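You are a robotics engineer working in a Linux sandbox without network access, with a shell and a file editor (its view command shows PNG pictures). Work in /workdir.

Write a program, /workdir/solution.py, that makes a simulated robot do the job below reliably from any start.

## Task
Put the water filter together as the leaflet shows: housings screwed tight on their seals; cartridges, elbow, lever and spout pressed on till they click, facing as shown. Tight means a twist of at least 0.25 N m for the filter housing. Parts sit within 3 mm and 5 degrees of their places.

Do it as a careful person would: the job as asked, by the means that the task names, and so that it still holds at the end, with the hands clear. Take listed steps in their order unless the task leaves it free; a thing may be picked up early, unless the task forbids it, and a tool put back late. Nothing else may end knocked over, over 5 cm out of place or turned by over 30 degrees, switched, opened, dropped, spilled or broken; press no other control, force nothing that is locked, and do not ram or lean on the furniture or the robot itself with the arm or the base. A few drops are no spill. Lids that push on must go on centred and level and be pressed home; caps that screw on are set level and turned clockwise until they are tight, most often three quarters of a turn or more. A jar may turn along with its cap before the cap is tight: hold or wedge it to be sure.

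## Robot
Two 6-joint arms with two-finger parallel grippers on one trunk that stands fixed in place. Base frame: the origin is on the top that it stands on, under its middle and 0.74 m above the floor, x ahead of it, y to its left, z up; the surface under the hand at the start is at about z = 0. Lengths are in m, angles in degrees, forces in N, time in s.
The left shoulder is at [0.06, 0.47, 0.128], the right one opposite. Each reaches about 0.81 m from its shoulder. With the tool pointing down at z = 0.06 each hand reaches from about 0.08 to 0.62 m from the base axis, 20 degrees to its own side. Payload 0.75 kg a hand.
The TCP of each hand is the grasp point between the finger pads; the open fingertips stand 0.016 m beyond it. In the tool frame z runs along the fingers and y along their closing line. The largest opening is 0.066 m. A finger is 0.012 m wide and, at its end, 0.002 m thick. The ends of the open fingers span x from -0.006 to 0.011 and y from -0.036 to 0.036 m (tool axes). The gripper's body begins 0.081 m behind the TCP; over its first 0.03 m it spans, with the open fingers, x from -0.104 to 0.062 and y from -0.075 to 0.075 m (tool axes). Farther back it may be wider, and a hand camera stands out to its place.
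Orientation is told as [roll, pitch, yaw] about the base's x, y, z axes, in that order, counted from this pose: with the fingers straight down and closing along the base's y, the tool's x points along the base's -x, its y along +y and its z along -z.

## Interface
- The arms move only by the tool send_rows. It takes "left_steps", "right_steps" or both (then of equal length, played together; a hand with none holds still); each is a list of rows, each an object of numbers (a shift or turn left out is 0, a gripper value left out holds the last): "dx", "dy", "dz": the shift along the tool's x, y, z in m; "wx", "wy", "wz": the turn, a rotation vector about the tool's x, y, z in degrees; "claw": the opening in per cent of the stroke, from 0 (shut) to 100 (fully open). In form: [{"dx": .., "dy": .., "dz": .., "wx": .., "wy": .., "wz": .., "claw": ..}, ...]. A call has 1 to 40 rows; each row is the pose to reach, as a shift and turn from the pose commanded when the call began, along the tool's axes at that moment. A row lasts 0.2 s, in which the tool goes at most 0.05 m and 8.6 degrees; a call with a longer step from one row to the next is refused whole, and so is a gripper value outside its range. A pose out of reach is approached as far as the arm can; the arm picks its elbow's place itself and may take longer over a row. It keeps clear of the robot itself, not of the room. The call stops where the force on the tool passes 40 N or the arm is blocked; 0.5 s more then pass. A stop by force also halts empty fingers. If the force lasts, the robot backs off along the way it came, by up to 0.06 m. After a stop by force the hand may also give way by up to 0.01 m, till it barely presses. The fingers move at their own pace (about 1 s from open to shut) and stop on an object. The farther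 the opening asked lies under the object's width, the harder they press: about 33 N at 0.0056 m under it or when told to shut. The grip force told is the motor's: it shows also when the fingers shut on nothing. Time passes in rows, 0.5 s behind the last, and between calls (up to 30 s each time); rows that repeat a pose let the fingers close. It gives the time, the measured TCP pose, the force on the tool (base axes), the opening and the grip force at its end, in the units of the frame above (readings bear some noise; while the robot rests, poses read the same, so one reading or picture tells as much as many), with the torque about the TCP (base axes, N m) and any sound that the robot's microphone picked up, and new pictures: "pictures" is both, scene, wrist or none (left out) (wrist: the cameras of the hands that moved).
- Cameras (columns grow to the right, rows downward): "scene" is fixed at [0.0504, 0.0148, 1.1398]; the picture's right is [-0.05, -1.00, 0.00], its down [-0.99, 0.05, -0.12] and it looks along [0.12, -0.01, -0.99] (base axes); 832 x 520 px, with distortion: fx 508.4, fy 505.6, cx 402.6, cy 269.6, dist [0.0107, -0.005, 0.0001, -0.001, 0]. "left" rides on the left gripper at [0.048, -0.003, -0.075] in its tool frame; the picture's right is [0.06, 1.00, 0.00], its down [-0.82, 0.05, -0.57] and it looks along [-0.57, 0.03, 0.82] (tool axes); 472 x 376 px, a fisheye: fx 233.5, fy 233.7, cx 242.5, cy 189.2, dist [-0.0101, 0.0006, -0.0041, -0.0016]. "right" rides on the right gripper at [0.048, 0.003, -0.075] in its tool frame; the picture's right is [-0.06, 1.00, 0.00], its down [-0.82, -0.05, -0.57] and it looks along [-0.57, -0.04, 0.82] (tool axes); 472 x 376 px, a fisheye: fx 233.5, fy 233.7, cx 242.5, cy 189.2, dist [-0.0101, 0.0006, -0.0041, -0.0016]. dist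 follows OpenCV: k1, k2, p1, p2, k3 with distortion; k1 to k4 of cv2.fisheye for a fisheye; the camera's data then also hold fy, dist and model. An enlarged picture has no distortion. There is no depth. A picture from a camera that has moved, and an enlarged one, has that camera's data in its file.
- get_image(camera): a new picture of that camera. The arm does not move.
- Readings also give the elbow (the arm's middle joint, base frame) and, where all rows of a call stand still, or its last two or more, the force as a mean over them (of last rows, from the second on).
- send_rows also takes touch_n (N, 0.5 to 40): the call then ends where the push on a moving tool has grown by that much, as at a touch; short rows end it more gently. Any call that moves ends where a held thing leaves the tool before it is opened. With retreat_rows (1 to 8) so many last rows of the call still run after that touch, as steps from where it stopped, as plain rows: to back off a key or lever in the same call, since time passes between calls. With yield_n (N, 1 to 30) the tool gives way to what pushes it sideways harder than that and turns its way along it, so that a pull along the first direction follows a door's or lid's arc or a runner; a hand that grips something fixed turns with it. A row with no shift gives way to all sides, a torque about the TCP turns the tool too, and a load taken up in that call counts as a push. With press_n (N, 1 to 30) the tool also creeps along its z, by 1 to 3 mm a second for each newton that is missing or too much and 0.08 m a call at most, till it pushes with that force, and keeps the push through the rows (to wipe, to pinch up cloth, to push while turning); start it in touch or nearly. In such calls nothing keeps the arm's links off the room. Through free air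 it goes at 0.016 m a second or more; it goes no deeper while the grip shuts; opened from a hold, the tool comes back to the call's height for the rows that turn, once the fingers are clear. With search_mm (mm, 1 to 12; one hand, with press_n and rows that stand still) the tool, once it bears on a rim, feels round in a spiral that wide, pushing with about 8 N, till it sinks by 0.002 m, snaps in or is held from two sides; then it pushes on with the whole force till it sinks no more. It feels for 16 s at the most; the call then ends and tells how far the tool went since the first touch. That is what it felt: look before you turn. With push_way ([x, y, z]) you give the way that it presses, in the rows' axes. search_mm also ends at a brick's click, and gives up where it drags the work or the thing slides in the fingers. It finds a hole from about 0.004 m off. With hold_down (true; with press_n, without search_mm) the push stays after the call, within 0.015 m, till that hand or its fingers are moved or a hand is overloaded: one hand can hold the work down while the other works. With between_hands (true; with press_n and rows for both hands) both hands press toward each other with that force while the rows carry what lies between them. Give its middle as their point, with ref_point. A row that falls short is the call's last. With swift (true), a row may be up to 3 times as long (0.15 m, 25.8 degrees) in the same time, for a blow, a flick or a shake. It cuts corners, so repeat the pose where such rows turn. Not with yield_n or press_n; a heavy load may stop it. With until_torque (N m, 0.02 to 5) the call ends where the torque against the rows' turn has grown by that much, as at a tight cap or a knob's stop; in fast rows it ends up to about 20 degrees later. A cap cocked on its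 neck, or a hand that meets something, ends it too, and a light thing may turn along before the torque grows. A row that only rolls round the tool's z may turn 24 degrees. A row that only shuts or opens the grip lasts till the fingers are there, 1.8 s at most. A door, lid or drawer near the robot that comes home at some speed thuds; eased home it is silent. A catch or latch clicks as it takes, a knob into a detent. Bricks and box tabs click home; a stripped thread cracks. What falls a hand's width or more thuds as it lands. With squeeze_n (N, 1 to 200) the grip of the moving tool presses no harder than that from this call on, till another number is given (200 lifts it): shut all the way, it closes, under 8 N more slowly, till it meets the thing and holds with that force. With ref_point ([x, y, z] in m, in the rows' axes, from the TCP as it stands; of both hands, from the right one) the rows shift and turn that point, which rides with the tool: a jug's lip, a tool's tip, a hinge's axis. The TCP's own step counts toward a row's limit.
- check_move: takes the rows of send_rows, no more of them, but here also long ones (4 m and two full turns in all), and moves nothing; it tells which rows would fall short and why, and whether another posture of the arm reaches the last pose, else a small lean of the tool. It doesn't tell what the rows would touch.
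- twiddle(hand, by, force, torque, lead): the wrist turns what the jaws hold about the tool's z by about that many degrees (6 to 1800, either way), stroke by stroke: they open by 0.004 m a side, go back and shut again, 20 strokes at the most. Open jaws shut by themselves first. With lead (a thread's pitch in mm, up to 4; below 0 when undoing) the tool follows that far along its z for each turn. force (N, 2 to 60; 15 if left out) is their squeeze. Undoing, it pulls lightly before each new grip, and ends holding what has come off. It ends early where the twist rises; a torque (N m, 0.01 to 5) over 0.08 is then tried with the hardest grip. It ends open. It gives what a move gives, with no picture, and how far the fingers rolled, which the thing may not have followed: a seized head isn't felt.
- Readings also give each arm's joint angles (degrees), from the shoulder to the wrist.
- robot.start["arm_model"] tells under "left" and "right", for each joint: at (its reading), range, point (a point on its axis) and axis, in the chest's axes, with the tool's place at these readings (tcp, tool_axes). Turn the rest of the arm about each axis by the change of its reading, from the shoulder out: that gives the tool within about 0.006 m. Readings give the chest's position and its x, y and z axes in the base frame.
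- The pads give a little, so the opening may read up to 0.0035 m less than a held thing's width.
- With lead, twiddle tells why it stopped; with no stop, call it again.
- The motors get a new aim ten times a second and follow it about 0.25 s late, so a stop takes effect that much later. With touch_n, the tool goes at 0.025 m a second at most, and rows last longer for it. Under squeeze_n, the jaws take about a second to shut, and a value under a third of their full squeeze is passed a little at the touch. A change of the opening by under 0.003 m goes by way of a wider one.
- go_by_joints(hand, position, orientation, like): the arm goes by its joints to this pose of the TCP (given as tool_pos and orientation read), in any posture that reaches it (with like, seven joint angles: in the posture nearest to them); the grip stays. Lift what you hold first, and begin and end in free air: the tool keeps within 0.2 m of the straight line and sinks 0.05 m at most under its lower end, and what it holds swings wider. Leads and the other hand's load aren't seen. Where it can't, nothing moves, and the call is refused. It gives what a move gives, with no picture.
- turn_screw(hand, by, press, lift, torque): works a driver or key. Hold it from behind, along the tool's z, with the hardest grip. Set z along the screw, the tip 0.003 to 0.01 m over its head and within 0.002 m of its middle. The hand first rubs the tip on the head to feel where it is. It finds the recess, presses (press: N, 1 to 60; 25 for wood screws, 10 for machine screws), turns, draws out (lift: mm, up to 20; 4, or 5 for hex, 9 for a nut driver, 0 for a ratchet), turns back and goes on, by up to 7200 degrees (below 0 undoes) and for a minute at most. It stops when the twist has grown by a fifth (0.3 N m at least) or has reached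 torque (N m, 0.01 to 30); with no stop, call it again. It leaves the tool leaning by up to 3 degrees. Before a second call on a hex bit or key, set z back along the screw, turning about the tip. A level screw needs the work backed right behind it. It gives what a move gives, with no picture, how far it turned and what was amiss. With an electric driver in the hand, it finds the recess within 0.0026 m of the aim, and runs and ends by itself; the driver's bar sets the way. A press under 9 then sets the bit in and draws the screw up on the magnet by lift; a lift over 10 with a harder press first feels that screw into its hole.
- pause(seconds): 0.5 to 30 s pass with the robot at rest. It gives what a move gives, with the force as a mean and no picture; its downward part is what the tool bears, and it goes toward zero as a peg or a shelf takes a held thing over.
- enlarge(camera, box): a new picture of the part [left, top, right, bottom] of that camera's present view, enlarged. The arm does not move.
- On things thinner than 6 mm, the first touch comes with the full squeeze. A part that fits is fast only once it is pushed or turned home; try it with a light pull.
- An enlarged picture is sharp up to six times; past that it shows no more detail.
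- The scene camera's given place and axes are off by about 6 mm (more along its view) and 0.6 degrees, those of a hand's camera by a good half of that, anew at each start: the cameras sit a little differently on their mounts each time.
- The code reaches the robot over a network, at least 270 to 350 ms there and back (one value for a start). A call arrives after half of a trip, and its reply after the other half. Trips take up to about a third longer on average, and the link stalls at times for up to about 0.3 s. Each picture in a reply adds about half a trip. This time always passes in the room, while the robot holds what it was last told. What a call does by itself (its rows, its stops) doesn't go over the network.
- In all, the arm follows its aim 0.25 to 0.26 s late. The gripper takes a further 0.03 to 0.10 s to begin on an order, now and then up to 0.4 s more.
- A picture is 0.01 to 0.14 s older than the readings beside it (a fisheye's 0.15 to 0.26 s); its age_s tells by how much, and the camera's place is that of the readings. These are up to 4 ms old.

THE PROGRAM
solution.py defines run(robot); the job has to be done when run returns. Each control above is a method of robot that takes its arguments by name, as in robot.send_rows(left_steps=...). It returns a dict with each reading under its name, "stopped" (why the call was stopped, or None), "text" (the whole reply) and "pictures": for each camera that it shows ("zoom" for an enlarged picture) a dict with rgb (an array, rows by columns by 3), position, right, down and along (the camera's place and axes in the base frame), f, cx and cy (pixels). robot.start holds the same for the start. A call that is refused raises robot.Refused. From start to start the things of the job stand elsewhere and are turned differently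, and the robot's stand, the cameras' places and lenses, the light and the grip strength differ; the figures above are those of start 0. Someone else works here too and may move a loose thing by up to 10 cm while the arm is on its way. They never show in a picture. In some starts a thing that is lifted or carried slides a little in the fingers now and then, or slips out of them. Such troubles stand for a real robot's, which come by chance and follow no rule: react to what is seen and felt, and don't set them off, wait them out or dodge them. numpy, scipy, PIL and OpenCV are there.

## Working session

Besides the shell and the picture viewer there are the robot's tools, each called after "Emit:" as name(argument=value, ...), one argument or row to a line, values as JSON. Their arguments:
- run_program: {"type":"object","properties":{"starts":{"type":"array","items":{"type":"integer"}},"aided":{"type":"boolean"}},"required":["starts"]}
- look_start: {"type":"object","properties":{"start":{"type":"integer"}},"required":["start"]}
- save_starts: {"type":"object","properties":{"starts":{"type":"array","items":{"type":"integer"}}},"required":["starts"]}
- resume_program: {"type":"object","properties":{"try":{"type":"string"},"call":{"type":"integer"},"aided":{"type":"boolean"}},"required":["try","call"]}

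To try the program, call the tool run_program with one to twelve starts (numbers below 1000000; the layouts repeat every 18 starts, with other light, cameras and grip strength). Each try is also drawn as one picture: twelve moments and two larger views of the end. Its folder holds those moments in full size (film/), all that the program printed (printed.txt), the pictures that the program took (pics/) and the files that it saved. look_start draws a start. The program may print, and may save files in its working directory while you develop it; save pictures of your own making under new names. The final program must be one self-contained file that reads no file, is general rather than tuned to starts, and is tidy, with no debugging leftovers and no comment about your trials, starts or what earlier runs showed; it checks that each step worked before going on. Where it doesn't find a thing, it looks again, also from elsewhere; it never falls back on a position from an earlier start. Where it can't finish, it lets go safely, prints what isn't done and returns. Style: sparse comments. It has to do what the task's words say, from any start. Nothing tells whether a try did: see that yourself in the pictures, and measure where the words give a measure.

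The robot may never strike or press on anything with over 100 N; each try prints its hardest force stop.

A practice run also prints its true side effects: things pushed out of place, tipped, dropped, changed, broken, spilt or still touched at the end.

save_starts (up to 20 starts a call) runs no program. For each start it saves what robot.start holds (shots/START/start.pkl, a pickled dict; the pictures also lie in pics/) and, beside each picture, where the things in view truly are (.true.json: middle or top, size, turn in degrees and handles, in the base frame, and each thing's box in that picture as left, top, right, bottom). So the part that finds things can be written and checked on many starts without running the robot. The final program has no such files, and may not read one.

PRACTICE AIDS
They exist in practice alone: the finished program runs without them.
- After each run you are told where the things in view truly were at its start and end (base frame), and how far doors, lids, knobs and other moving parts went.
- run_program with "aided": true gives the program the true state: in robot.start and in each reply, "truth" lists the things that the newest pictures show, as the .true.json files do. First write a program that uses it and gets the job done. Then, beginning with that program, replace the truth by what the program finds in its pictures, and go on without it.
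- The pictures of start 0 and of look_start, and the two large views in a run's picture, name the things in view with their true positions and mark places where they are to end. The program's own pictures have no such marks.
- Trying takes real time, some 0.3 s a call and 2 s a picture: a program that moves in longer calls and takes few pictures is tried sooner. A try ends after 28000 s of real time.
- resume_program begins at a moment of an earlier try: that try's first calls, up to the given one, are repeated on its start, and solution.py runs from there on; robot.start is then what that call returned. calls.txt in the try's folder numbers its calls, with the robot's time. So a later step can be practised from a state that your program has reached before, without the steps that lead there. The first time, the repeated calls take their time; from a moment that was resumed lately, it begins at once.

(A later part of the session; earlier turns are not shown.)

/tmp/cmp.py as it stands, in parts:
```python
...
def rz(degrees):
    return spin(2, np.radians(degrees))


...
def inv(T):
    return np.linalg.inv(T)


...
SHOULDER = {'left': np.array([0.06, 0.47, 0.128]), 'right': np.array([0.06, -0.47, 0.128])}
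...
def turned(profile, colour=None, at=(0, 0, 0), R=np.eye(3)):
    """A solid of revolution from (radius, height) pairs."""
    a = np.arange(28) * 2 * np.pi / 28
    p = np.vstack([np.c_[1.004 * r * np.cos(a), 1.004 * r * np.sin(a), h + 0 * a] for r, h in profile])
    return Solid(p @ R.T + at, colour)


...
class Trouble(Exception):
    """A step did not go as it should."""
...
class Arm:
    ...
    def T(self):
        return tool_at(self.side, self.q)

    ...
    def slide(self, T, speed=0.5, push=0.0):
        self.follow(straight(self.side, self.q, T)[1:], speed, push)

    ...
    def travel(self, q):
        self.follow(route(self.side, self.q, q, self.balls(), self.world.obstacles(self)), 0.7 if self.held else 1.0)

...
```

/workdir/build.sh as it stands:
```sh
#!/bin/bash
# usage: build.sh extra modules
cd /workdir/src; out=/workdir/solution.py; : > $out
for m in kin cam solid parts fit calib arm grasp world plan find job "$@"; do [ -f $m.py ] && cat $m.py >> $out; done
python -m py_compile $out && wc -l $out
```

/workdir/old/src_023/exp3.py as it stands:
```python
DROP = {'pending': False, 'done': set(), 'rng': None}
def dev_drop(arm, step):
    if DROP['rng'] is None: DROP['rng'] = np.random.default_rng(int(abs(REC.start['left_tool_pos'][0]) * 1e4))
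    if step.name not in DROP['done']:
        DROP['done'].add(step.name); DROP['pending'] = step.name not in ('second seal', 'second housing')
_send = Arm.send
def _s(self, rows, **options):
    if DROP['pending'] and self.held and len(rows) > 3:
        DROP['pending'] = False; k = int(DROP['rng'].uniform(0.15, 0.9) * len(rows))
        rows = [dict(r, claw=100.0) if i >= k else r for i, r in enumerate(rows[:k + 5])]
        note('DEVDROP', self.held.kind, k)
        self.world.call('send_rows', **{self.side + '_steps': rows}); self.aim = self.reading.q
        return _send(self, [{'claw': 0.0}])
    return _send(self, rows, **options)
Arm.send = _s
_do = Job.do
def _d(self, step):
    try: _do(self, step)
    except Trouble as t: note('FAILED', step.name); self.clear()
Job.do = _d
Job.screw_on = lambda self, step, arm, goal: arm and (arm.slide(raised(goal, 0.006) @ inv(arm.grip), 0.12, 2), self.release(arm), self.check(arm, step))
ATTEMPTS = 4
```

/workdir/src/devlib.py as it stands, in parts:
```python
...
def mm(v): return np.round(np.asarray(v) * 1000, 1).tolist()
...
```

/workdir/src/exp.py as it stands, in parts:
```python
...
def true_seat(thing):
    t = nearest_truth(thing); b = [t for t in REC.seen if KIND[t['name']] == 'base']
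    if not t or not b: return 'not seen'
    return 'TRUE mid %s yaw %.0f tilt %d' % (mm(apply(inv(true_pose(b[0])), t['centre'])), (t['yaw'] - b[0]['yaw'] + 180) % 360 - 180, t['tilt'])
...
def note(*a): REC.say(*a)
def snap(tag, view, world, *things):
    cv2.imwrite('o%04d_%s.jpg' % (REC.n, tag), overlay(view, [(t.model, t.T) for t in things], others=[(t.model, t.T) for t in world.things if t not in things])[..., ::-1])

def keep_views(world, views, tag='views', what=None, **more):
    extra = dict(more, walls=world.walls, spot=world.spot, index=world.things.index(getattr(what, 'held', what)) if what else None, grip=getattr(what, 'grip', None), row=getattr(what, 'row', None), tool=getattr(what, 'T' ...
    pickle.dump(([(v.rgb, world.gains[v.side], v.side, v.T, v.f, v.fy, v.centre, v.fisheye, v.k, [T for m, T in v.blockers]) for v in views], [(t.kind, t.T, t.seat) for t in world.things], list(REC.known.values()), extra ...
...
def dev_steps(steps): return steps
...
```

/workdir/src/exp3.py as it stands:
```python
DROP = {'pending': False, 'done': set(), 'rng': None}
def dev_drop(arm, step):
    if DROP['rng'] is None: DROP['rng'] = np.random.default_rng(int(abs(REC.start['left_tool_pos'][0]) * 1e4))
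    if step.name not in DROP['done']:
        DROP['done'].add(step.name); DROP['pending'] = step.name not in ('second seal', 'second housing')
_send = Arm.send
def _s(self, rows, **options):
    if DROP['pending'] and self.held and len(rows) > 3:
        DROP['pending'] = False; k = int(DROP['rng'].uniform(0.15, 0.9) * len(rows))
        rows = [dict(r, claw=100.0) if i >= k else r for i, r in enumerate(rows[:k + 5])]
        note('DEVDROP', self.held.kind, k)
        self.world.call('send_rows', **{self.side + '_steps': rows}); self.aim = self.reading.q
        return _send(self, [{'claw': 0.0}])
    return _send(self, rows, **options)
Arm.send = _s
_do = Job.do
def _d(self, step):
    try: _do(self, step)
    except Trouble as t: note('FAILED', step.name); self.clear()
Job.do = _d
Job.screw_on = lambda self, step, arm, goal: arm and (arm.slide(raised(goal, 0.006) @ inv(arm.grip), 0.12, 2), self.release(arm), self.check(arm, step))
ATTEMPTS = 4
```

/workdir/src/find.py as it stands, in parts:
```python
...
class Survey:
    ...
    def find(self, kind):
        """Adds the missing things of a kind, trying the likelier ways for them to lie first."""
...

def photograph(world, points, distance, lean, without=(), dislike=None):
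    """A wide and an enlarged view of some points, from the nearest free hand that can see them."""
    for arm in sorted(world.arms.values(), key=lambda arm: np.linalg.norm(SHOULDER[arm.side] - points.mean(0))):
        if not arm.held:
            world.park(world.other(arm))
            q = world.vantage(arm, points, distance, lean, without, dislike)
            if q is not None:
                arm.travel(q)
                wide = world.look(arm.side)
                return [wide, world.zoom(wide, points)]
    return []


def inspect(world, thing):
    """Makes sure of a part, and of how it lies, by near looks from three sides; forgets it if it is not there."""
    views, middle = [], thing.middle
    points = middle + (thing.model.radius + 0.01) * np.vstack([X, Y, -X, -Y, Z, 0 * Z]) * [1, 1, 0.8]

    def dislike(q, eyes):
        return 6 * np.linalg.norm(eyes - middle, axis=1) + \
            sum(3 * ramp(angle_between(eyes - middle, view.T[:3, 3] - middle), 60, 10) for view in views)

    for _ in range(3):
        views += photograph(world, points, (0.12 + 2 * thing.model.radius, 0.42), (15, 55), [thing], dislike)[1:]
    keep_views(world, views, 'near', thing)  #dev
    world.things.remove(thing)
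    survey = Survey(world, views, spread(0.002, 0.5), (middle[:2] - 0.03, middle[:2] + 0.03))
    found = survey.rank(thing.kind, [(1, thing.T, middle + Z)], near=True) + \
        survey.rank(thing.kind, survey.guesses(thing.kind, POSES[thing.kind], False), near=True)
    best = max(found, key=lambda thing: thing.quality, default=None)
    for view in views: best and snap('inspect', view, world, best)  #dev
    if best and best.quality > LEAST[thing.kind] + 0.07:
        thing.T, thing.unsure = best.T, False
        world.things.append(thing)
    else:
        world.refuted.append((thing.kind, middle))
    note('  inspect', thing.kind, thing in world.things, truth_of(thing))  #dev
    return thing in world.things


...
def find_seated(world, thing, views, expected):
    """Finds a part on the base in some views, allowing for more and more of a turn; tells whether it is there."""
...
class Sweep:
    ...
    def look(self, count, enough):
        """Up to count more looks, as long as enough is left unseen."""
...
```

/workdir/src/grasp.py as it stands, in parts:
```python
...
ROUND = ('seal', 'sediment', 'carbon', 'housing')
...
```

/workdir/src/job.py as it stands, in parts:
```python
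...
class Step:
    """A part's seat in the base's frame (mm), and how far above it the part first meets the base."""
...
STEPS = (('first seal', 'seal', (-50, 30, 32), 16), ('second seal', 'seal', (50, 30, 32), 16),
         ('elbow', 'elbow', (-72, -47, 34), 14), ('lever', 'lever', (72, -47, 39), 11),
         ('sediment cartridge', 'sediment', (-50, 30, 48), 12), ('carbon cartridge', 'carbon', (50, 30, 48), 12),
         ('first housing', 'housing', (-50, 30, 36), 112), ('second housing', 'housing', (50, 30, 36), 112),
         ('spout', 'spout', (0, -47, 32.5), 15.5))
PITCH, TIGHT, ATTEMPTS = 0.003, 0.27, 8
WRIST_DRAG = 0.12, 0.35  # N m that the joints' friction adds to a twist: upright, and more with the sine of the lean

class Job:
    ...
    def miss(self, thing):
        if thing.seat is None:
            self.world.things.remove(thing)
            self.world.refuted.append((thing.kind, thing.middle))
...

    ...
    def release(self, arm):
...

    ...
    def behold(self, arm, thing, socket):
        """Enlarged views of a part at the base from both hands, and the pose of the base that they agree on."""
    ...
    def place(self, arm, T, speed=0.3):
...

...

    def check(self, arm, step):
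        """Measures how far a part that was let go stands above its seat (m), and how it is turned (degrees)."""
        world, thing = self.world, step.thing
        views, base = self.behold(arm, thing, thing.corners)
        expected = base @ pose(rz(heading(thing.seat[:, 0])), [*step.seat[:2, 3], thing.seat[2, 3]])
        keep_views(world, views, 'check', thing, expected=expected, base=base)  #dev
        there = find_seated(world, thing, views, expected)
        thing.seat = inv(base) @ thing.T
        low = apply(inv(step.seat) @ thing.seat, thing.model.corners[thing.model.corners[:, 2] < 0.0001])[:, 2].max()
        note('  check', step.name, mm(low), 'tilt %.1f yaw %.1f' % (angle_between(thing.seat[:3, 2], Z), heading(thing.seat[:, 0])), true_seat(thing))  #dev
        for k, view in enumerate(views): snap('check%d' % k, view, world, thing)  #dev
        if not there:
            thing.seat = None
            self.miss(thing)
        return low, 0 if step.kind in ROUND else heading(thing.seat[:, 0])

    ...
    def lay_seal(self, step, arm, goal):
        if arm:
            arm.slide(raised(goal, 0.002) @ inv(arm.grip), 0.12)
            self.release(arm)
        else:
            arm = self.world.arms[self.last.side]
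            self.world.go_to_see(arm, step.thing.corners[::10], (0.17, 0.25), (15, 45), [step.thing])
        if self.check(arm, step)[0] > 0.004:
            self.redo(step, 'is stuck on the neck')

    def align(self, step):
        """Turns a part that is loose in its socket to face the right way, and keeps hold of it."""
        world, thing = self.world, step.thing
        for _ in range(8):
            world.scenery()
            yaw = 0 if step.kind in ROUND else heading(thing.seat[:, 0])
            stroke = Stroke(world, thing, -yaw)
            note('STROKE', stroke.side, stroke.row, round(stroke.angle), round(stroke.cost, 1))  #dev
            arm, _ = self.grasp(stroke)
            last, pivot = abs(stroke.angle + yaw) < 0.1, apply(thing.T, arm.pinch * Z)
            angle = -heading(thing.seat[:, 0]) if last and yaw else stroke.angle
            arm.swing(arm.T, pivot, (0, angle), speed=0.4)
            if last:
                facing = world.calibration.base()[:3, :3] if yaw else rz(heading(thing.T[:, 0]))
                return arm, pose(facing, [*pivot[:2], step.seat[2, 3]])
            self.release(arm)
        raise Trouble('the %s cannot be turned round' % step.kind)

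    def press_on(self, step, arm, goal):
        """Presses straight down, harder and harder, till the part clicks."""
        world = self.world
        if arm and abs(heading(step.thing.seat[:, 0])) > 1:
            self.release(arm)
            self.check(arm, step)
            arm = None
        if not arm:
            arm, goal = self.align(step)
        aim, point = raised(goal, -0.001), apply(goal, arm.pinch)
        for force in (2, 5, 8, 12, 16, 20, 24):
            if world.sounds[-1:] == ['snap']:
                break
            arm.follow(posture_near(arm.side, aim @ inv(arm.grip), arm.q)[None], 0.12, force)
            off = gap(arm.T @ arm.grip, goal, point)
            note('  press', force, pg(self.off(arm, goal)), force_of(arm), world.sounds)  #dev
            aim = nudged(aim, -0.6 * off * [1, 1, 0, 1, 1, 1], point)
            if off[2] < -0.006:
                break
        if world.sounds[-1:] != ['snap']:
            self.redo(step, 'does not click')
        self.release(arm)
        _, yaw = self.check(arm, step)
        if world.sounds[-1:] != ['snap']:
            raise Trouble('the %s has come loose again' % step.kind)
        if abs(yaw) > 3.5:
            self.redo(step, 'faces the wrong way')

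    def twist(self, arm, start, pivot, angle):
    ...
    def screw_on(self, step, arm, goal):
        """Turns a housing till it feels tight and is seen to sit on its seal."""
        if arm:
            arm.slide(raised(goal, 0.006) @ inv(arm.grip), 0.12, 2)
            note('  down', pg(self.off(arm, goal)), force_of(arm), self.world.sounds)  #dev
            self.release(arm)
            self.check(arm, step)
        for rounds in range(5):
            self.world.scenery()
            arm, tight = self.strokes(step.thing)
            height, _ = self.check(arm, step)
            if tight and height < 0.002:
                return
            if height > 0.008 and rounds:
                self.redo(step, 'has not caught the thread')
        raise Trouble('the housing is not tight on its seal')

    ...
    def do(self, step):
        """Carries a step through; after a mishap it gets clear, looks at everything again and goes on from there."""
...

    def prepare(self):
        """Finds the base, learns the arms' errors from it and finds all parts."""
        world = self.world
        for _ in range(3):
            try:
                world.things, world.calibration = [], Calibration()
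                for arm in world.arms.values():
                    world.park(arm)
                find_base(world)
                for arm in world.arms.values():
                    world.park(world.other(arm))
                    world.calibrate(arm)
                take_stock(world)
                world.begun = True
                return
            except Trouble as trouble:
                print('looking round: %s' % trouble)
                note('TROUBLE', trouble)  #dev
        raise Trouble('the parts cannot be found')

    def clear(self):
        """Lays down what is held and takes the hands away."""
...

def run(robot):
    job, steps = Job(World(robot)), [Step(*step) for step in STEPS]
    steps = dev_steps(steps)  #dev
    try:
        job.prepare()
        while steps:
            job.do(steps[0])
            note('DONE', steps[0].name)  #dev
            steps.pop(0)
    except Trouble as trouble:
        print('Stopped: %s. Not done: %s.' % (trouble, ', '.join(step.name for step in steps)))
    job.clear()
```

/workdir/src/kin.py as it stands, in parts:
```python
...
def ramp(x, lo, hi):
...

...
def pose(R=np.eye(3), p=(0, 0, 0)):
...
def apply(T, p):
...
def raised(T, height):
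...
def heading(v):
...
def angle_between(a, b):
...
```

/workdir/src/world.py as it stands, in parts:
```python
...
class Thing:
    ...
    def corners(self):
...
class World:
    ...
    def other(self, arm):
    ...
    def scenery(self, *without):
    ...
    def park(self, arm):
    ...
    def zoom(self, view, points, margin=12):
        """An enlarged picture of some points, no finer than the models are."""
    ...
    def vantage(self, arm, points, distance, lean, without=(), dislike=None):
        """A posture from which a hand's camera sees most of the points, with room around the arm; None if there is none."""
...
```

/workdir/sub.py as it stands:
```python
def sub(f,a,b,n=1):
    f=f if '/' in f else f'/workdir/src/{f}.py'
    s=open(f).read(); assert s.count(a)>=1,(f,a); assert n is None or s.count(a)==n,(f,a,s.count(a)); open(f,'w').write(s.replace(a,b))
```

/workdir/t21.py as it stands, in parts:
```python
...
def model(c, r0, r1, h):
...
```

```bash
cd /workdir && python - <<'E'
from sub import sub
s=open('src/find.py').read()
a=s.index('def photograph('); b=s.index('    keep_views(world, views, \'near\'')
s=s[:a]+'''def take_post(world, points, *how):
    """Takes the nearest free hand that can see some points to where it does, and tells which; None if there is none."""
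    for arm in sorted(world.arms.values(), key=lambda arm: np.linalg.norm(SHOULDER[arm.side] - points.mean(0))):
        if not arm.held:
            world.park(world.other(arm))
            q = world.vantage(arm, points, *how)
            if q is not None:
                arm.travel(q)
                return arm


def photograph(world, points, *how):
    """A wide and an enlarged view of some points, if a hand can see them."""
    arm = take_post(world, points, *how)
    wide = arm and world.look(arm.side)
    return [wide, world.zoom(wide, points)] if arm else []


def near_look(thing, views):
    """Where to look at a part from, so as to see it from near by and from another side than in some views."""
    middle, radius = thing.middle, thing.model.radius

    def dislike(q, eyes):
        return 6 * np.linalg.norm(eyes - middle, axis=1) + \\
            sum(3 * ramp(angle_between(eyes - middle, view.T[:3, 3] - middle), 60, 10) for view in views)

    points = middle + (radius + 0.01) * np.vstack([X, Y, -X, -Y, Z, 0 * Z]) * [1, 1, 0.8]
    return points, (0.12 + 2 * radius, 0.42), (15, 55), [thing], dislike


def inspect(world, thing):
    """Makes sure of a part, and of how it lies, by near looks from three sides; forgets it if it is not there."""
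    views, middle = [], thing.middle
    for _ in range(3):
        views += photograph(world, *near_look(thing, views))[1:]
'''+s[b:]
open('src/find.py','w').write(s)

s=open('src/job.py').read()
a=s.index('    def check(self'); b=s.index('    def align(self')
s=s[:a]+'''    def check(self, step, arm=None, height=np.inf, turn=np.inf):
        """Measures how far a part that was let go stands above its seat, and how far it is turned.

        Where it is not seen, or seems to be off by more than height or turn, it is looked at from elsewhere."""
        world, thing, seen, result = self.world, step.thing, [], None
        for _ in range(3):
            world.scenery()
            arm = arm or take_post(world, thing.corners[::9], *near_look(thing, seen)[1:])
            if not arm:
                raise Trouble('no hand can look at the %s' % step.kind)
            views, base = self.behold(arm, thing, thing.corners)
            expected = base @ pose(rz(heading(thing.seat[:, 0])), [*step.seat[:2, 3], thing.seat[2, 3]])
            keep_views(world, views, 'check', thing, expected=expected, base=base)  #dev
            if find_seated(world, thing, views, expected):
                thing.seat, before = inv(base) @ thing.T, result
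                foot = apply(inv(step.seat) @ thing.seat, thing.model.corners[thing.model.corners[:, 2] < 0.0001])
                result = foot[:, 2].max(), 0 if step.kind in ROUND else abs(heading(thing.seat[:, 0]))
                note('  check', step.name, mm(result[0]), 'tilt %.1f yaw %.1f' % (angle_between(thing.seat[:3, 2], Z), heading(thing.seat[:, 0])), true_seat(thing))  #dev
                for k, view in enumerate(views): snap('check%d' % k, view, world, thing)  #dev
                if before or result[0] < height and result[1] < turn:
                    break
            arm, seen = None, seen + views
        if not result:
            thing.seat = None
            self.miss(thing)
        return result

    def redo(self, step, why):
        step.thing.seat, step.thing.unsure = None, step.kind == 'seal'
        raise Trouble('the %s %s' % (step.kind, why))

    def confirm(self, step, arm=None):
        height, turn = self.check(step, arm, *IN_PLACE)
        if height > IN_PLACE[0]:
            self.redo(step, 'is not down on its seat')
        if turn > IN_PLACE[1]:
            self.redo(step, 'faces the wrong way')

    def lay_seal(self, step, arm, goal):
        if arm:
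            arm.slide(raised(goal, 0.002) @ inv(arm.grip), 0.12)
            self.release(arm)
        self.confirm(step, arm)

'''+s[b:]
s=s.replace('''            self.check(arm, step)
            arm = None''','''            self.check(step, arm)
            arm = None''')
s=s.replace('''        _, yaw = self.check(arm, step)
        if world.sounds[-1:] != ['snap']:
            raise Trouble('the %s has come loose again' % step.kind)
        if abs(yaw) > 3.5:
            self.redo(step, 'faces the wrong way')
''','''        self.confirm(step, arm)
        if world.sounds[-1:] != ['snap']:
            raise Trouble('the %s has come loose again' % step.kind)
''')
s=s.replace("            self.check(arm, step)\n        for rounds","            self.check(step, arm)\n        for rounds")
s=s.replace("height, _ = self.check(arm, step)","height, _ = self.check(step, arm, 0.002 if tight else np.inf)")
s=s.replace("PITCH, TIGHT, ATTEMPTS = 0.003, 0.27, 8\n","PITCH, TIGHT, IN_PLACE, ATTEMPTS = 0.003, 0.27, (0.004, 3.5), 8\n")
s=s.replace('''    def prepare(self):''','''    def holds(self, step):
        """Tells whether a part that stands in the open is still in its place."""
        try:
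            if step.kind not in ROUND:
                self.confirm(step)
        except Trouble as trouble:
            print('last look: %s' % trouble)
            note('TROUBLE', trouble)  #dev
        return step.thing.seat is not None

    def prepare(self):''')
a=s.index('def run(robot)')
s=s[:a]+'''def run(robot):
    job, steps = Job(World(robot)), [Step(*step) for step in STEPS]
    steps = dev_steps(steps)  #dev
    left = list(steps)
    try:
        job.prepare()
        for _ in range(2):
            while left:
                job.do(left[0])
                note('DONE', left[0].name)  #dev
                left.pop(0)
            left = [step for step in steps if not job.holds(step)]
            if not left:
                break
    except Trouble as trouble:
        print('Stopped: %s.' % trouble)
    job.clear()
    print('Not done: %s.' % ', '.join(step.name for step in left) if left else 'The filter is put together.')
'''
open('src/job.py','w').write(s)
sub('exp3','self.check(arm, step)','self.check(step, arm)')
E
grep -n "check(" src/job.py; for r in runs/02[23]*; do grep -h ' check \(elbow\|lever\|spout\|sed\|carb\|first seal\|second seal\)' $r/dev.txt; done | sed 's/.*check //; s/\[.*\] \(-\?[0-9.]*\) tilt/\1 tilt/' | awk '{k=$1; if($2=="seal"||$2=="cartridge"){k=$1 $2; v=$3} else v=$2; a[k]=a[k]" "v} END{for(k in a) print k":"a[k]}'
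```

```text
184:    def check(self, step, arm=None, height=np.inf, turn=np.inf):
216:        height, turn = self.check(step, arm, *IN_PLACE)
251:            self.check(step, arm)
312:            self.check(step, arm)
316:            height, _ = self.check(step, arm, 0.002 if tight else np.inf)
carboncartridge: 0.3 0.8 -2.0 -4.2 0.4 -0.5 0.7 -0.2 0.2 -1.3 -3.0 -4.0 -3.7 0.9 -0.1 0.9 0.6 0.8 -0.1 -0.4 -0.9 1.6 -3.8 0.5
sedimentcartridge: -0.7 1.3 -0.0 0.1 0.2 1.0 0.7 0.0 0.2 0.5 -0.0 -0.4 0.7 0.3 0.3 0.4 1.7 -0.2 0.1 0.9 0.1 0.7 0.7 -0.2
spout: -0.4 -0.5 0.3 -0.1 1.1 -0.2 0.3 0.4 0.6 0.3 -0.3 -0.0 -0.1 0.0 1.2 1.8 2.5 -0.0 0.7 -0.9 0.1 -0.1 0.5
secondseal: -0.1 0.4 0.2 0.2 0.3 0.5 0.6 1.0 0.2 0.3 0.4 0.4 0.7 0.8 0.5 0.8 0.7 0.4 0.9 0.4 0.5 1.2 0.8 0.7
lever: -1.1 -1.1 0.5 0.1 -0.2 0.7 -0.2 0.5 0.3 0.3 0.9 0.2 -0.3 0.1 0.2 -0.6 0.3 -0.1 1.0 0.7 0.5 0.1 -0.1 0.2 0.0
elbow: 0.5 0.2 1.5 -1.6 0.1 1.5 -0.4 0.3 0.2 0.6 0.3 1.3 -0.0 1.7 0.7 0.1 0.2 0.2 0.2 1.5 -1.0 0.3 1.6 0.0 1.3 -0.6 0.1 0.3 1.2 -1.2 0.3 0.2
firstseal: 0.6 0.2 0.8 -0.3 0.5 0.4 0.2 0.5 -0.1 0.2 0.0 0.4 0.3 0.4 0.4 0.1 0.8 -0.0 0.7 0.2 1.1 0.6 0.3 0.2
```

```bash
cd /workdir && ls runs | head -40 | tr '\n' ' '; sed -i 's/^ATTEMPTS = 4/ATTEMPTS, LIMIT = 3, 5000/' src/exp3.py && ./build.sh devlib exp exp3 && python -c "
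import solution"
```

```text
002_start13 004_start13 004_start14 004_start9 005_start12 005_start17 005_start9 006_start12 006_start17 006_start9 007_start13 007_start14 007_start9 008_start14 008_start17 009_start12 009_start17 009_start5 010_start12 010_start17 010_start5 011_start5 012_start5 013_start14 013_start17 013_start4 014_start14 014_start17 014_start7 015_start0 015_start1 015_start10 015_start11 015_start2 015_start3 015_start4 015_start5 015_start6 015_start7 015_start8 2122 /workdir/solution.py
```

Emit:
run_program(
  starts=[72,74,76,78,80,82],
  aided=true,
)

```text
start 72: the program ran to its end; ended at 3610 s after 1638 calls; force stops 0; side effects: none; picture: runs/024_start72/film.png
truly, at the start (base frame, m): water filter foot middle [0.301, 0.024, 0.03], turned 94.0 degrees; filter seal middle [0.262, 0.412, 0.015], turned 92.0 degrees; filter seal middle [0.267, 0.302, 0.015], turned 92.0 degrees; inlet elbow middle [0.322, 0.174, 0.008], turned -122.0 degrees; flow lever middle [0.161, -0.282, 0.013], turned 96.0 degrees; sediment cartridge middle [0.447, 0.073, 0.05], turned -136.0 degrees; carbon cartridge middle [0.39, 0.468, 0.054], turned -57.0 degrees; filter housing middle [0.233, -0.2, 0.076], turned 58.0 degrees; filter housing middle [0.555, -0.262, 0.072], turned 119.0 degrees; filter spout middle [0.38, -0.274, 0.088], turned -99.0 degrees; grey cartridge tray middle [0.339, 0.36, 0.01], turned -88.0 degrees; grey housing tray middle [0.316, -0.263, 0.01], turned -99.0 degrees; filter leaflet middle [0.625, 0.06, 0.133], turned -90.0 degrees
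truly, at the end (base frame, m): water filter foot middle [0.301, 0.024, 0.03], turned 94.0 degrees; filter seal middle [0.269, 0.072, 0.034], turned 113.0 degrees; filter seal middle [0.274, -0.028, 0.034], turned -8.0 degrees; inlet elbow middle [0.353, -0.054, 0.055], turned 95.0 degrees; flow lever middle [0.335, 0.075, 0.044], turned -60.0 degrees; sediment cartridge middle [0.067, -0.015, 0.019], turned 8.0 degrees; carbon cartridge middle [0.268, 0.072, 0.098], turned -118.0 degrees; filter housing middle [0.274, -0.028, 0.117], turned 67.0 degrees; filter housing middle [0.268, 0.072, 0.117], turned 159.0 degrees; filter spout middle [0.377, 0.018, 0.117], turned 73.0 degrees; grey housing tray middle [0.31, -0.269, 0.01], turned -99.0 degrees; filter leaflet middle [0.628, 0.061, 0.133], turned -89.0 degrees; grey cartridge tray middle [0.339, 0.359, 0.01], turned -88.0 degrees
first seal: the seal slipped out of the fingers
elbow: the elbow slipped out of the fingers
lever: the lever slipped out of the fingers
lever: no lever can be brought to its place
lever: no lever can be brought to its place
sediment cartridge: the sediment slipped out of the fingers
sediment cartridge: no sediment can be brought to its place
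sediment cartridge: no sediment can be brought to its place
carbon cartridge: the carbon slipped out of the fingers
first housing: the housing slipped out of the fingers
second housing: the housing slipped out of the fingers
spout: the spout slipped out of the fingers
spout: the fingers missed the spout
spout: the fingers missed the spout
              ~~~~~~~~~^^^^^^
  File "solution.py", line 1953, in holds
    self.confirm(step)
    ~~~~~~~~~~~~^^^^^^
  File "solution.py", line 1796, in confirm
    height, turn = self.check(step, arm, *IN_PLACE)
                   ~~~~~~~~~~^^^^^^^^^^^^^^^^^^^^^^
  File "solution.py", line 1771, in check
    arm = arm or take_post(world, thing.corners[::9], *near_look(thing, seen)[1:])
                                  ^^^^^^^^^^^^^
AttributeError: 'NoneType' object has no attribute 'corners'

start 74: the program ran to its end; ended at 4805 s after 2236 calls; force stops 2, the hardest at 43 N; side effects: filter housing1 on the floor; picture: runs/024_start74/film.png
truly, at the start (base frame, m): water filter foot middle [0.272, 0.096, 0.03], turned 2.0 degrees; filter seal middle [0.278, 0.456, 0.015], turned 86.0 degrees; filter seal middle [0.27, 0.346, 0.015], turned 86.0 degrees; inlet elbow middle [0.493, 0.431, 0.013], turned 21.0 degrees; flow lever middle [0.336, -0.04, 0.012], turned 84.0 degrees; sediment cartridge middle [0.418, 0.41, 0.054], turned 18.0 degrees; carbon cartridge middle [0.188, 0.349, 0.05], turned -102.0 degrees; filter housing middle [0.349, -0.156, 0.076], turned 121.0 degrees; filter housing middle [0.259, -0.304, 0.076], turned -152.0 degrees; filter spout middle [0.409, -0.23, 0.088], turned -93.0 degrees; grey cartridge tray middle [0.349, 0.396, 0.01], turned -94.0 degrees; grey housing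 tray middle [0.345, -0.228, 0.01], turned -93.0 degrees; filter leaflet middle [0.606, 0.141, 0.133], turned -90.0 degrees
truly, at the end (base frame, m): water filter foot middle [0.272, 0.096, 0.03], turned 2.0 degrees; filter seal middle [0.221, 0.125, 0.034], turned 76.0 degrees; filter seal middle [0.321, 0.128, 0.034], turned -11.0 degrees; inlet elbow middle [0.193, 0.047, 0.055], turned 2.0 degrees; flow lever middle [0.27, -0.021, 0.008], turned 91.0 degrees; sediment cartridge middle [0.222, 0.125, 0.098], turned -45.0 degrees; carbon cartridge middle [0.432, 0.18, 0.05], turned 179.0 degrees; filter housing middle [-0.68, 0.292, -0.711], turned 26.0 degrees; filter housing middle [0.222, 0.125, 0.117], turned -72.0 degrees; filter spout middle [0.274, 0.022, 0.117], turned 1.0 degrees; grey housing tray middle [0.344, -0.229, 0.01], turned -93.0 degrees; grey cartridge tray middle [0.352, 0.396, 0.01], turned -95.0 degrees; filter leaflet middle [0.606, 0.141, 0.133], turned -90.0 degrees
first seal: the seal slipped out of the fingers
first seal: the left arm was stopped in row 1 (left hand): the force on the tool passed its limit at 41 N (the readings are from after the stop); the commanded pose is now the measured one
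first seal: the seal is not where it was
second seal: no seal can be brought to its place
elbow: the elbow slipped out of the fingers
elbow: the left arm was stopped in row 3 (left hand): the force on the tool passed its limit at 43 N (the readings are from after the stop); the commanded pose is now the measured one
lever: the lever slipped out of the fingers
lever: no lever can be brought to its place
lever: no lever can be brought to its place
sediment cartridge: the sediment slipped out of the fingers
carbon cartridge: the carbon slipped out of the fingers
carbon cartridge: the carbon does not go in
carbon cartridge: the carbon does not go in
first housing: the housing slipped out of the fingers
second housing: no housing can be brought to its place
second housing: no housing can be brought to its place
second housing: no housing can be brought to its place
spout: the spout slipped out of the fingers
              ~~~~~~~~~^^^^^^
  File "solution.py", line 1953, in holds
    self.confirm(step)
    ~~~~~~~~~~~~^^^^^^
  File "solution.py", line 1796, in confirm
    height, turn = self.check(step, arm, *IN_PLACE)
                   ~~~~~~~~~~^^^^^^^^^^^^^^^^^^^^^^
  File "solution.py", line 1771, in check
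    arm = arm or take_post(world, thing.corners[::9], *near_look(thing, seen)[1:])
                                  ^^^^^^^^^^^^^
AttributeError: 'NoneType' object has no attribute 'corners'

start 76: the program ran to its end; ended at 3158 s after 1430 calls; force stops 0; side effects: none; picture: runs/024_start76/film.png
truly, at the start (base frame, m): water filter foot middle [0.315, -0.034, 0.03], turned -92.0 degrees; filter seal middle [0.202, 0.372, 0.015], turned 88.0 degrees; filter seal middle [0.198, 0.262, 0.015], turned 88.0 degrees; inlet elbow middle [0.302, 0.192, 0.013], turned -176.0 degrees; flow lever middle [0.19, -0.354, 0.016], turned 163.0 degrees; sediment cartridge middle [0.461, 0.338, 0.05], turned 107.0 degrees; carbon cartridge middle [0.179, 0.051, 0.05], turned 107.0 degrees; filter housing middle [0.489, -0.298, 0.072], turned -104.0 degrees; filter housing middle [0.215, -0.22, 0.076], turned 57.0 degrees; filter spout middle [0.351, -0.314, 0.088], turned -93.0 degrees; filter leaflet middle [0.575, 0.01, 0.133], turned -90.0 degrees; grey housing tray middle [0.286, -0.31, 0.01], turned -93.0 degrees; grey cartridge tray middle [0.275, 0.314, 0.01], turned -92.0 degrees
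truly, at the end (base frame, m): water filter foot middle [0.315, -0.034, 0.03], turned -92.0 degrees; filter seal middle [0.346, 0.015, 0.034], turned 152.0 degrees; filter seal middle [0.344, -0.085, 0.034], turned 66.0 degrees; inlet elbow middle [0.27, 0.048, 0.055], turned -91.0 degrees; flow lever middle [0.244, -0.16, 0.008], turned 174.0 degrees; sediment cartridge middle [0.347, 0.015, 0.099], turned -101.0 degrees; carbon cartridge middle [0.344, -0.085, 0.098], turned -78.0 degrees; filter housing middle [0.46, -0.044, 0.063], turned -101.0 degrees; filter housing middle [0.347, 0.015, 0.117], turned 59.0 degrees; filter spout middle [0.241, -0.032, 0.117], turned -91.0 degrees; grey cartridge tray middle [0.265, 0.319, 0.01], turned -94.0 degrees; filter leaflet middle [0.58, 0.011, 0.133], turned -90.0 degrees; grey housing tray middle [0.286, -0.31, 0.01], turned -93.0 degrees
first seal: the seal slipped out of the fingers
second seal: no seal can be brought to its place
elbow: the elbow slipped out of the fingers
lever: the lever slipped out of the fingers
lever: no lever can be brought to its place
lever: no lever can be brought to its place
sediment cartridge: the sediment slipped out of the fingers
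carbon cartridge: the carbon slipped out of the fingers
first housing: the housing slipped out of the fingers
second housing: no housing can be brought to its place
second housing: no housing can be brought to its place
second housing: no housing can be brought to its place
spout: the spout slipped out of the fingers
spout: the spout slipped out of the fingers
              ~~~~~~~~~^^^^^^
  File "solution.py", line 1953, in holds
    self.confirm(step)
    ~~~~~~~~~~~~^^^^^^
  File "solution.py", line 1796, in confirm
    height, turn = self.check(step, arm, *IN_PLACE)
                   ~~~~~~~~~~^^^^^^^^^^^^^^^^^^^^^^
  File "solution.py", line 1771, in check
    arm = arm or take_post(world, thing.corners[::9], *near_look(thing, seen)[1:])
                                  ^^^^^^^^^^^^^
AttributeError: 'NoneType' object has no attribute 'corners'

start 78: the program ran to its end; ended at 4261 s after 1987 calls; force stops 0; side effects: none; picture: runs/024_start78/film.png
truly, at the start (base frame, m): water filter foot middle [0.419, -0.07, 0.03], turned -86.0 degrees; filter seal middle [0.254, 0.368, 0.015], turned 90.0 degrees; filter seal middle [0.254, 0.258, 0.015], turned 90.0 degrees; inlet elbow middle [0.381, 0.318, 0.012], turned -155.0 degrees; flow lever middle [0.521, -0.417, 0.012], turned -160.0 degrees; sediment cartridge middle [0.119, 0.112, 0.05], turned -67.0 degrees; carbon cartridge middle [0.296, -0.002, 0.05], turned 99.0 degrees; filter housing middle [0.214, -0.145, 0.072], turned -106.0 degrees; filter housing middle [0.385, -0.288, 0.076], turned -169.0 degrees; filter spout middle [0.391, -0.355, 0.088], turned -92.0 degrees; grey housing tray middle [0.326, -0.353, 0.01], turned -92.0 degrees; filter leaflet middle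 [0.624, -0.061, 0.133], turned -90.0 degrees; grey cartridge tray middle [0.329, 0.312, 0.01], turned -90.0 degrees
truly, at the end (base frame, m): water filter foot middle [0.418, -0.069, 0.03], turned -86.0 degrees; filter seal middle [0.445, -0.017, 0.034], turned 173.0 degrees; filter seal middle [0.436, -0.127, 0.045], turned -41.0 degrees; inlet elbow middle [0.365, 0.008, 0.055], turned -83.0 degrees; flow lever middle [0.362, -0.145, 0.052], turned -86.0 degrees; sediment cartridge middle [0.197, 0.0, 0.019], turned 110.0 degrees; carbon cartridge middle [0.227, -0.044, 0.019], turned 123.0 degrees; filter housing middle [0.222, 0.124, 0.03], turned 180.0 degrees; filter housing middle [0.445, -0.017, 0.117], turned -127.0 degrees; filter spout middle [0.344, -0.075, 0.117], turned -86.0 degrees; grey housing tray middle [0.324, -0.358, 0.01], turned -92.0 degrees; filter leaflet middle [0.624, -0.061, 0.133], turned -90.0 degrees; grey cartridge tray middle [0.326, 0.323, 0.01], turned -89.0 degrees
first seal: the seal slipped out of the fingers
second seal: no seal can be brought to its place
second seal: the seal is not where it was
second seal: the seal slipped out of the fingers
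elbow: the elbow slipped out of the fingers
lever: the lever slipped out of the fingers
sediment cartridge: the sediment slipped out of the fingers
sediment cartridge: no sediment can be brought to its place
sediment cartridge: no sediment can be brought to its place
carbon cartridge: the carbon slipped out of the fingers
carbon cartridge: no carbon can be brought to its place
carbon cartridge: no carbon can be brought to its place
first housing: the housing slipped out of the fingers
second housing: the housing does not go in
second housing: the housing does not go in
second housing: the housing is not where it was
spout: the spout slipped out of the fingers
Traceback (most recent call last):
  File "solution.py", line 2097, in run
    main(R)
    ~~~~^^^
  File "solution.py", line 2007, in run
    left = [step for step in steps if not job.holds(step)]
                                          ~~~~~~~~~^^^^^^
  File "solution.py", line 1957, in holds
    return step.thing.seat is not None
           ^^^^^^^^^^^^^^^
AttributeError: 'NoneType' object has no attribute 'seat'

start 80: the program ran to its end; ended at 1994 s after 963 calls; force stops 1, the hardest at 46 N; side effects: none; picture: runs/024_start80/film.png
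truly, at the start (base frame, m): water filter foot middle [0.304, 0.089, 0.03], turned 38.0 degrees; filter seal middle [0.271, 0.444, 0.015], turned 92.0 degrees; filter seal middle [0.274, 0.335, 0.015], turned 92.0 degrees; inlet elbow middle [0.438, 0.43, 0.012], turned 167.0 degrees; flow lever middle [0.204, -0.356, 0.016], turned -96.0 degrees; sediment cartridge middle [0.383, 0.411, 0.054], turned -119.0 degrees; carbon cartridge middle [0.359, 0.341, 0.054], turned -108.0 degrees; filter housing middle [0.419, -0.087, 0.072], turned -176.0 degrees; filter housing middle [0.313, -0.367, 0.076], turned 13.0 degrees; filter spout middle [0.384, -0.273, 0.088], turned -83.0 degrees; grey cartridge tray middle [0.347, 0.392, 0.01], turned -88.0 degrees; grey housing tray middle [0.32, -0.282, 0.01], turned -83.0 degrees; filter leaflet middle [0.61, 0.027, 0.133], turned -93.0 degrees
truly, at the end (base frame, m): water filter foot middle [0.304, 0.089, 0.03], turned 38.0 degrees; filter seal middle [0.247, 0.082, 0.034], turned 78.0 degrees; filter seal middle [0.325, 0.143, 0.034], turned 156.0 degrees; flow lever middle [0.399, 0.085, 0.052], turned 39.0 degrees; sediment cartridge middle [0.568, 0.287, 0.019], turned -101.0 degrees; carbon cartridge middle [0.326, 0.143, 0.099], turned -141.0 degrees; filter housing middle [0.325, 0.143, 0.117], turned -3.0 degrees; filter housing middle [0.246, 0.082, 0.117], turned 95.0 degrees; filter spout middle [0.35, 0.03, 0.117], turned 38.0 degrees; grey housing tray middle [0.306, -0.282, 0.01], turned -82.0 degrees; filter leaflet middle [0.61, 0.027, 0.133], turned -93.0 degrees; grey cartridge tray middle [0.344, 0.391, 0.01], turned -88.0 degrees
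first seal: the seal slipped out of the fingers
second seal: no seal can be brought to its place
second seal: the left arm was stopped in row 3 (left hand): the force on the tool passed its limit at 46 N (the readings are from after the stop); the commanded pose is now the measured one
elbow: the elbow slipped out of the fingers
elbow: no elbow can be brought to its place
elbow: no elbow can be brought to its place
lever: the lever slipped out of the fingers
sediment cartridge: the sediment slipped out of the fingers
sediment cartridge: no sediment can be brought to its place
sediment cartridge: no sediment can be brought to its place
carbon cartridge: the carbon slipped out of the fingers
first housing: the housing slipped out of the fingers
spout: the spout slipped out of the fingers
spout: the spout faces the wrong way
              ~~~~~~~~~^^^^^^
  File "solution.py", line 1953, in holds
    self.confirm(step)
    ~~~~~~~~~~~~^^^^^^
  File "solution.py", line 1796, in confirm
    height, turn = self.check(step, arm, *IN_PLACE)
                   ~~~~~~~~~~^^^^^^^^^^^^^^^^^^^^^^
  File "solution.py", line 1771, in check
    arm = arm or take_post(world, thing.corners[::9], *near_look(thing, seen)[1:])
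                                  ^^^^^^^^^^^^^
AttributeError: 'NoneType' object has no attribute 'corners'

start 82: the program ran to its end; ended at 2926 s after 1325 calls; force stops 0; side effects: none; picture: runs/024_start82/film.png
truly, at the start (base frame, m): water filter foot middle [0.371, 0.102, 0.03], turned 7.0 degrees; filter seal middle [0.248, 0.414, 0.015], turned 94.0 degrees; filter seal middle [0.255, 0.304, 0.015], turned 94.0 degrees; inlet elbow middle [0.547, 0.362, 0.008], turned 23.0 degrees; flow lever middle [0.195, 0.162, 0.012], turned -64.0 degrees; sediment cartridge middle [0.428, 0.453, 0.054], turned -46.0 degrees; carbon cartridge middle [0.407, 0.573, 0.05], turned 97.0 degrees; filter housing middle [0.4, -0.043, 0.072], turned -117.0 degrees; filter housing middle [0.337, -0.219, 0.076], turned 173.0 degrees; filter spout middle [0.389, -0.296, 0.088], turned -85.0 degrees; grey cartridge tray middle [0.326, 0.364, 0.01], turned -86.0 degrees; grey housing tray middle [0.324, -0.302, 0.01], turned -85.0 degrees; filter leaflet middle [0.616, 0.072, 0.133], turned -88.0 degrees
truly, at the end (base frame, m): water filter foot middle [0.371, 0.102, 0.03], turned 7.0 degrees; filter seal middle [0.417, 0.137, 0.034], turned 111.0 degrees; filter seal middle [0.317, 0.125, 0.034], turned 86.0 degrees; inlet elbow middle [0.296, 0.046, 0.055], turned 6.0 degrees; flow lever middle [0.358, 0.079, 0.042], turned -59.0 degrees; sediment cartridge middle [0.317, 0.126, 0.098], turned 56.0 degrees; carbon cartridge middle [0.417, 0.137, 0.099], turned 28.0 degrees; filter housing middle [0.417, 0.137, 0.117], turned 67.0 degrees; filter housing middle [0.318, 0.126, 0.117], turned -124.0 degrees; filter spout middle [0.381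, 0.028, 0.117], turned 10.0 degrees; filter leaflet middle [0.616, 0.072, 0.133], turned -88.0 degrees; grey housing tray middle [0.323, -0.302, 0.01], turned -85.0 degrees; grey cartridge tray middle [0.325, 0.365, 0.01], turned -86.0 degrees
first seal: the seal slipped out of the fingers
elbow: the elbow slipped out of the fingers
lever: the lever slipped out of the fingers
lever: no lever can be brought to its place
lever: no lever can be brought to its place
sediment cartridge: the sediment slipped out of the fingers
carbon cartridge: the carbon slipped out of the fingers
first housing: the housing slipped out of the fingers
spout: the spout slipped out of the fingers
              ~~~~~~~~~^^^^^^
  File "solution.py", line 1953, in holds
    self.confirm(step)
    ~~~~~~~~~~~~^^^^^^
  File "solution.py", line 1796, in confirm
    height, turn = self.check(step, arm, *IN_PLACE)
                   ~~~~~~~~~~^^^^^^^^^^^^^^^^^^^^^^
  File "solution.py", line 1771, in check
    arm = arm or take_post(world, thing.corners[::9], *near_look(thing, seen)[1:])
                                  ^^^^^^^^^^^^^
AttributeError: 'NoneType' object has no attribute 'corners'
```

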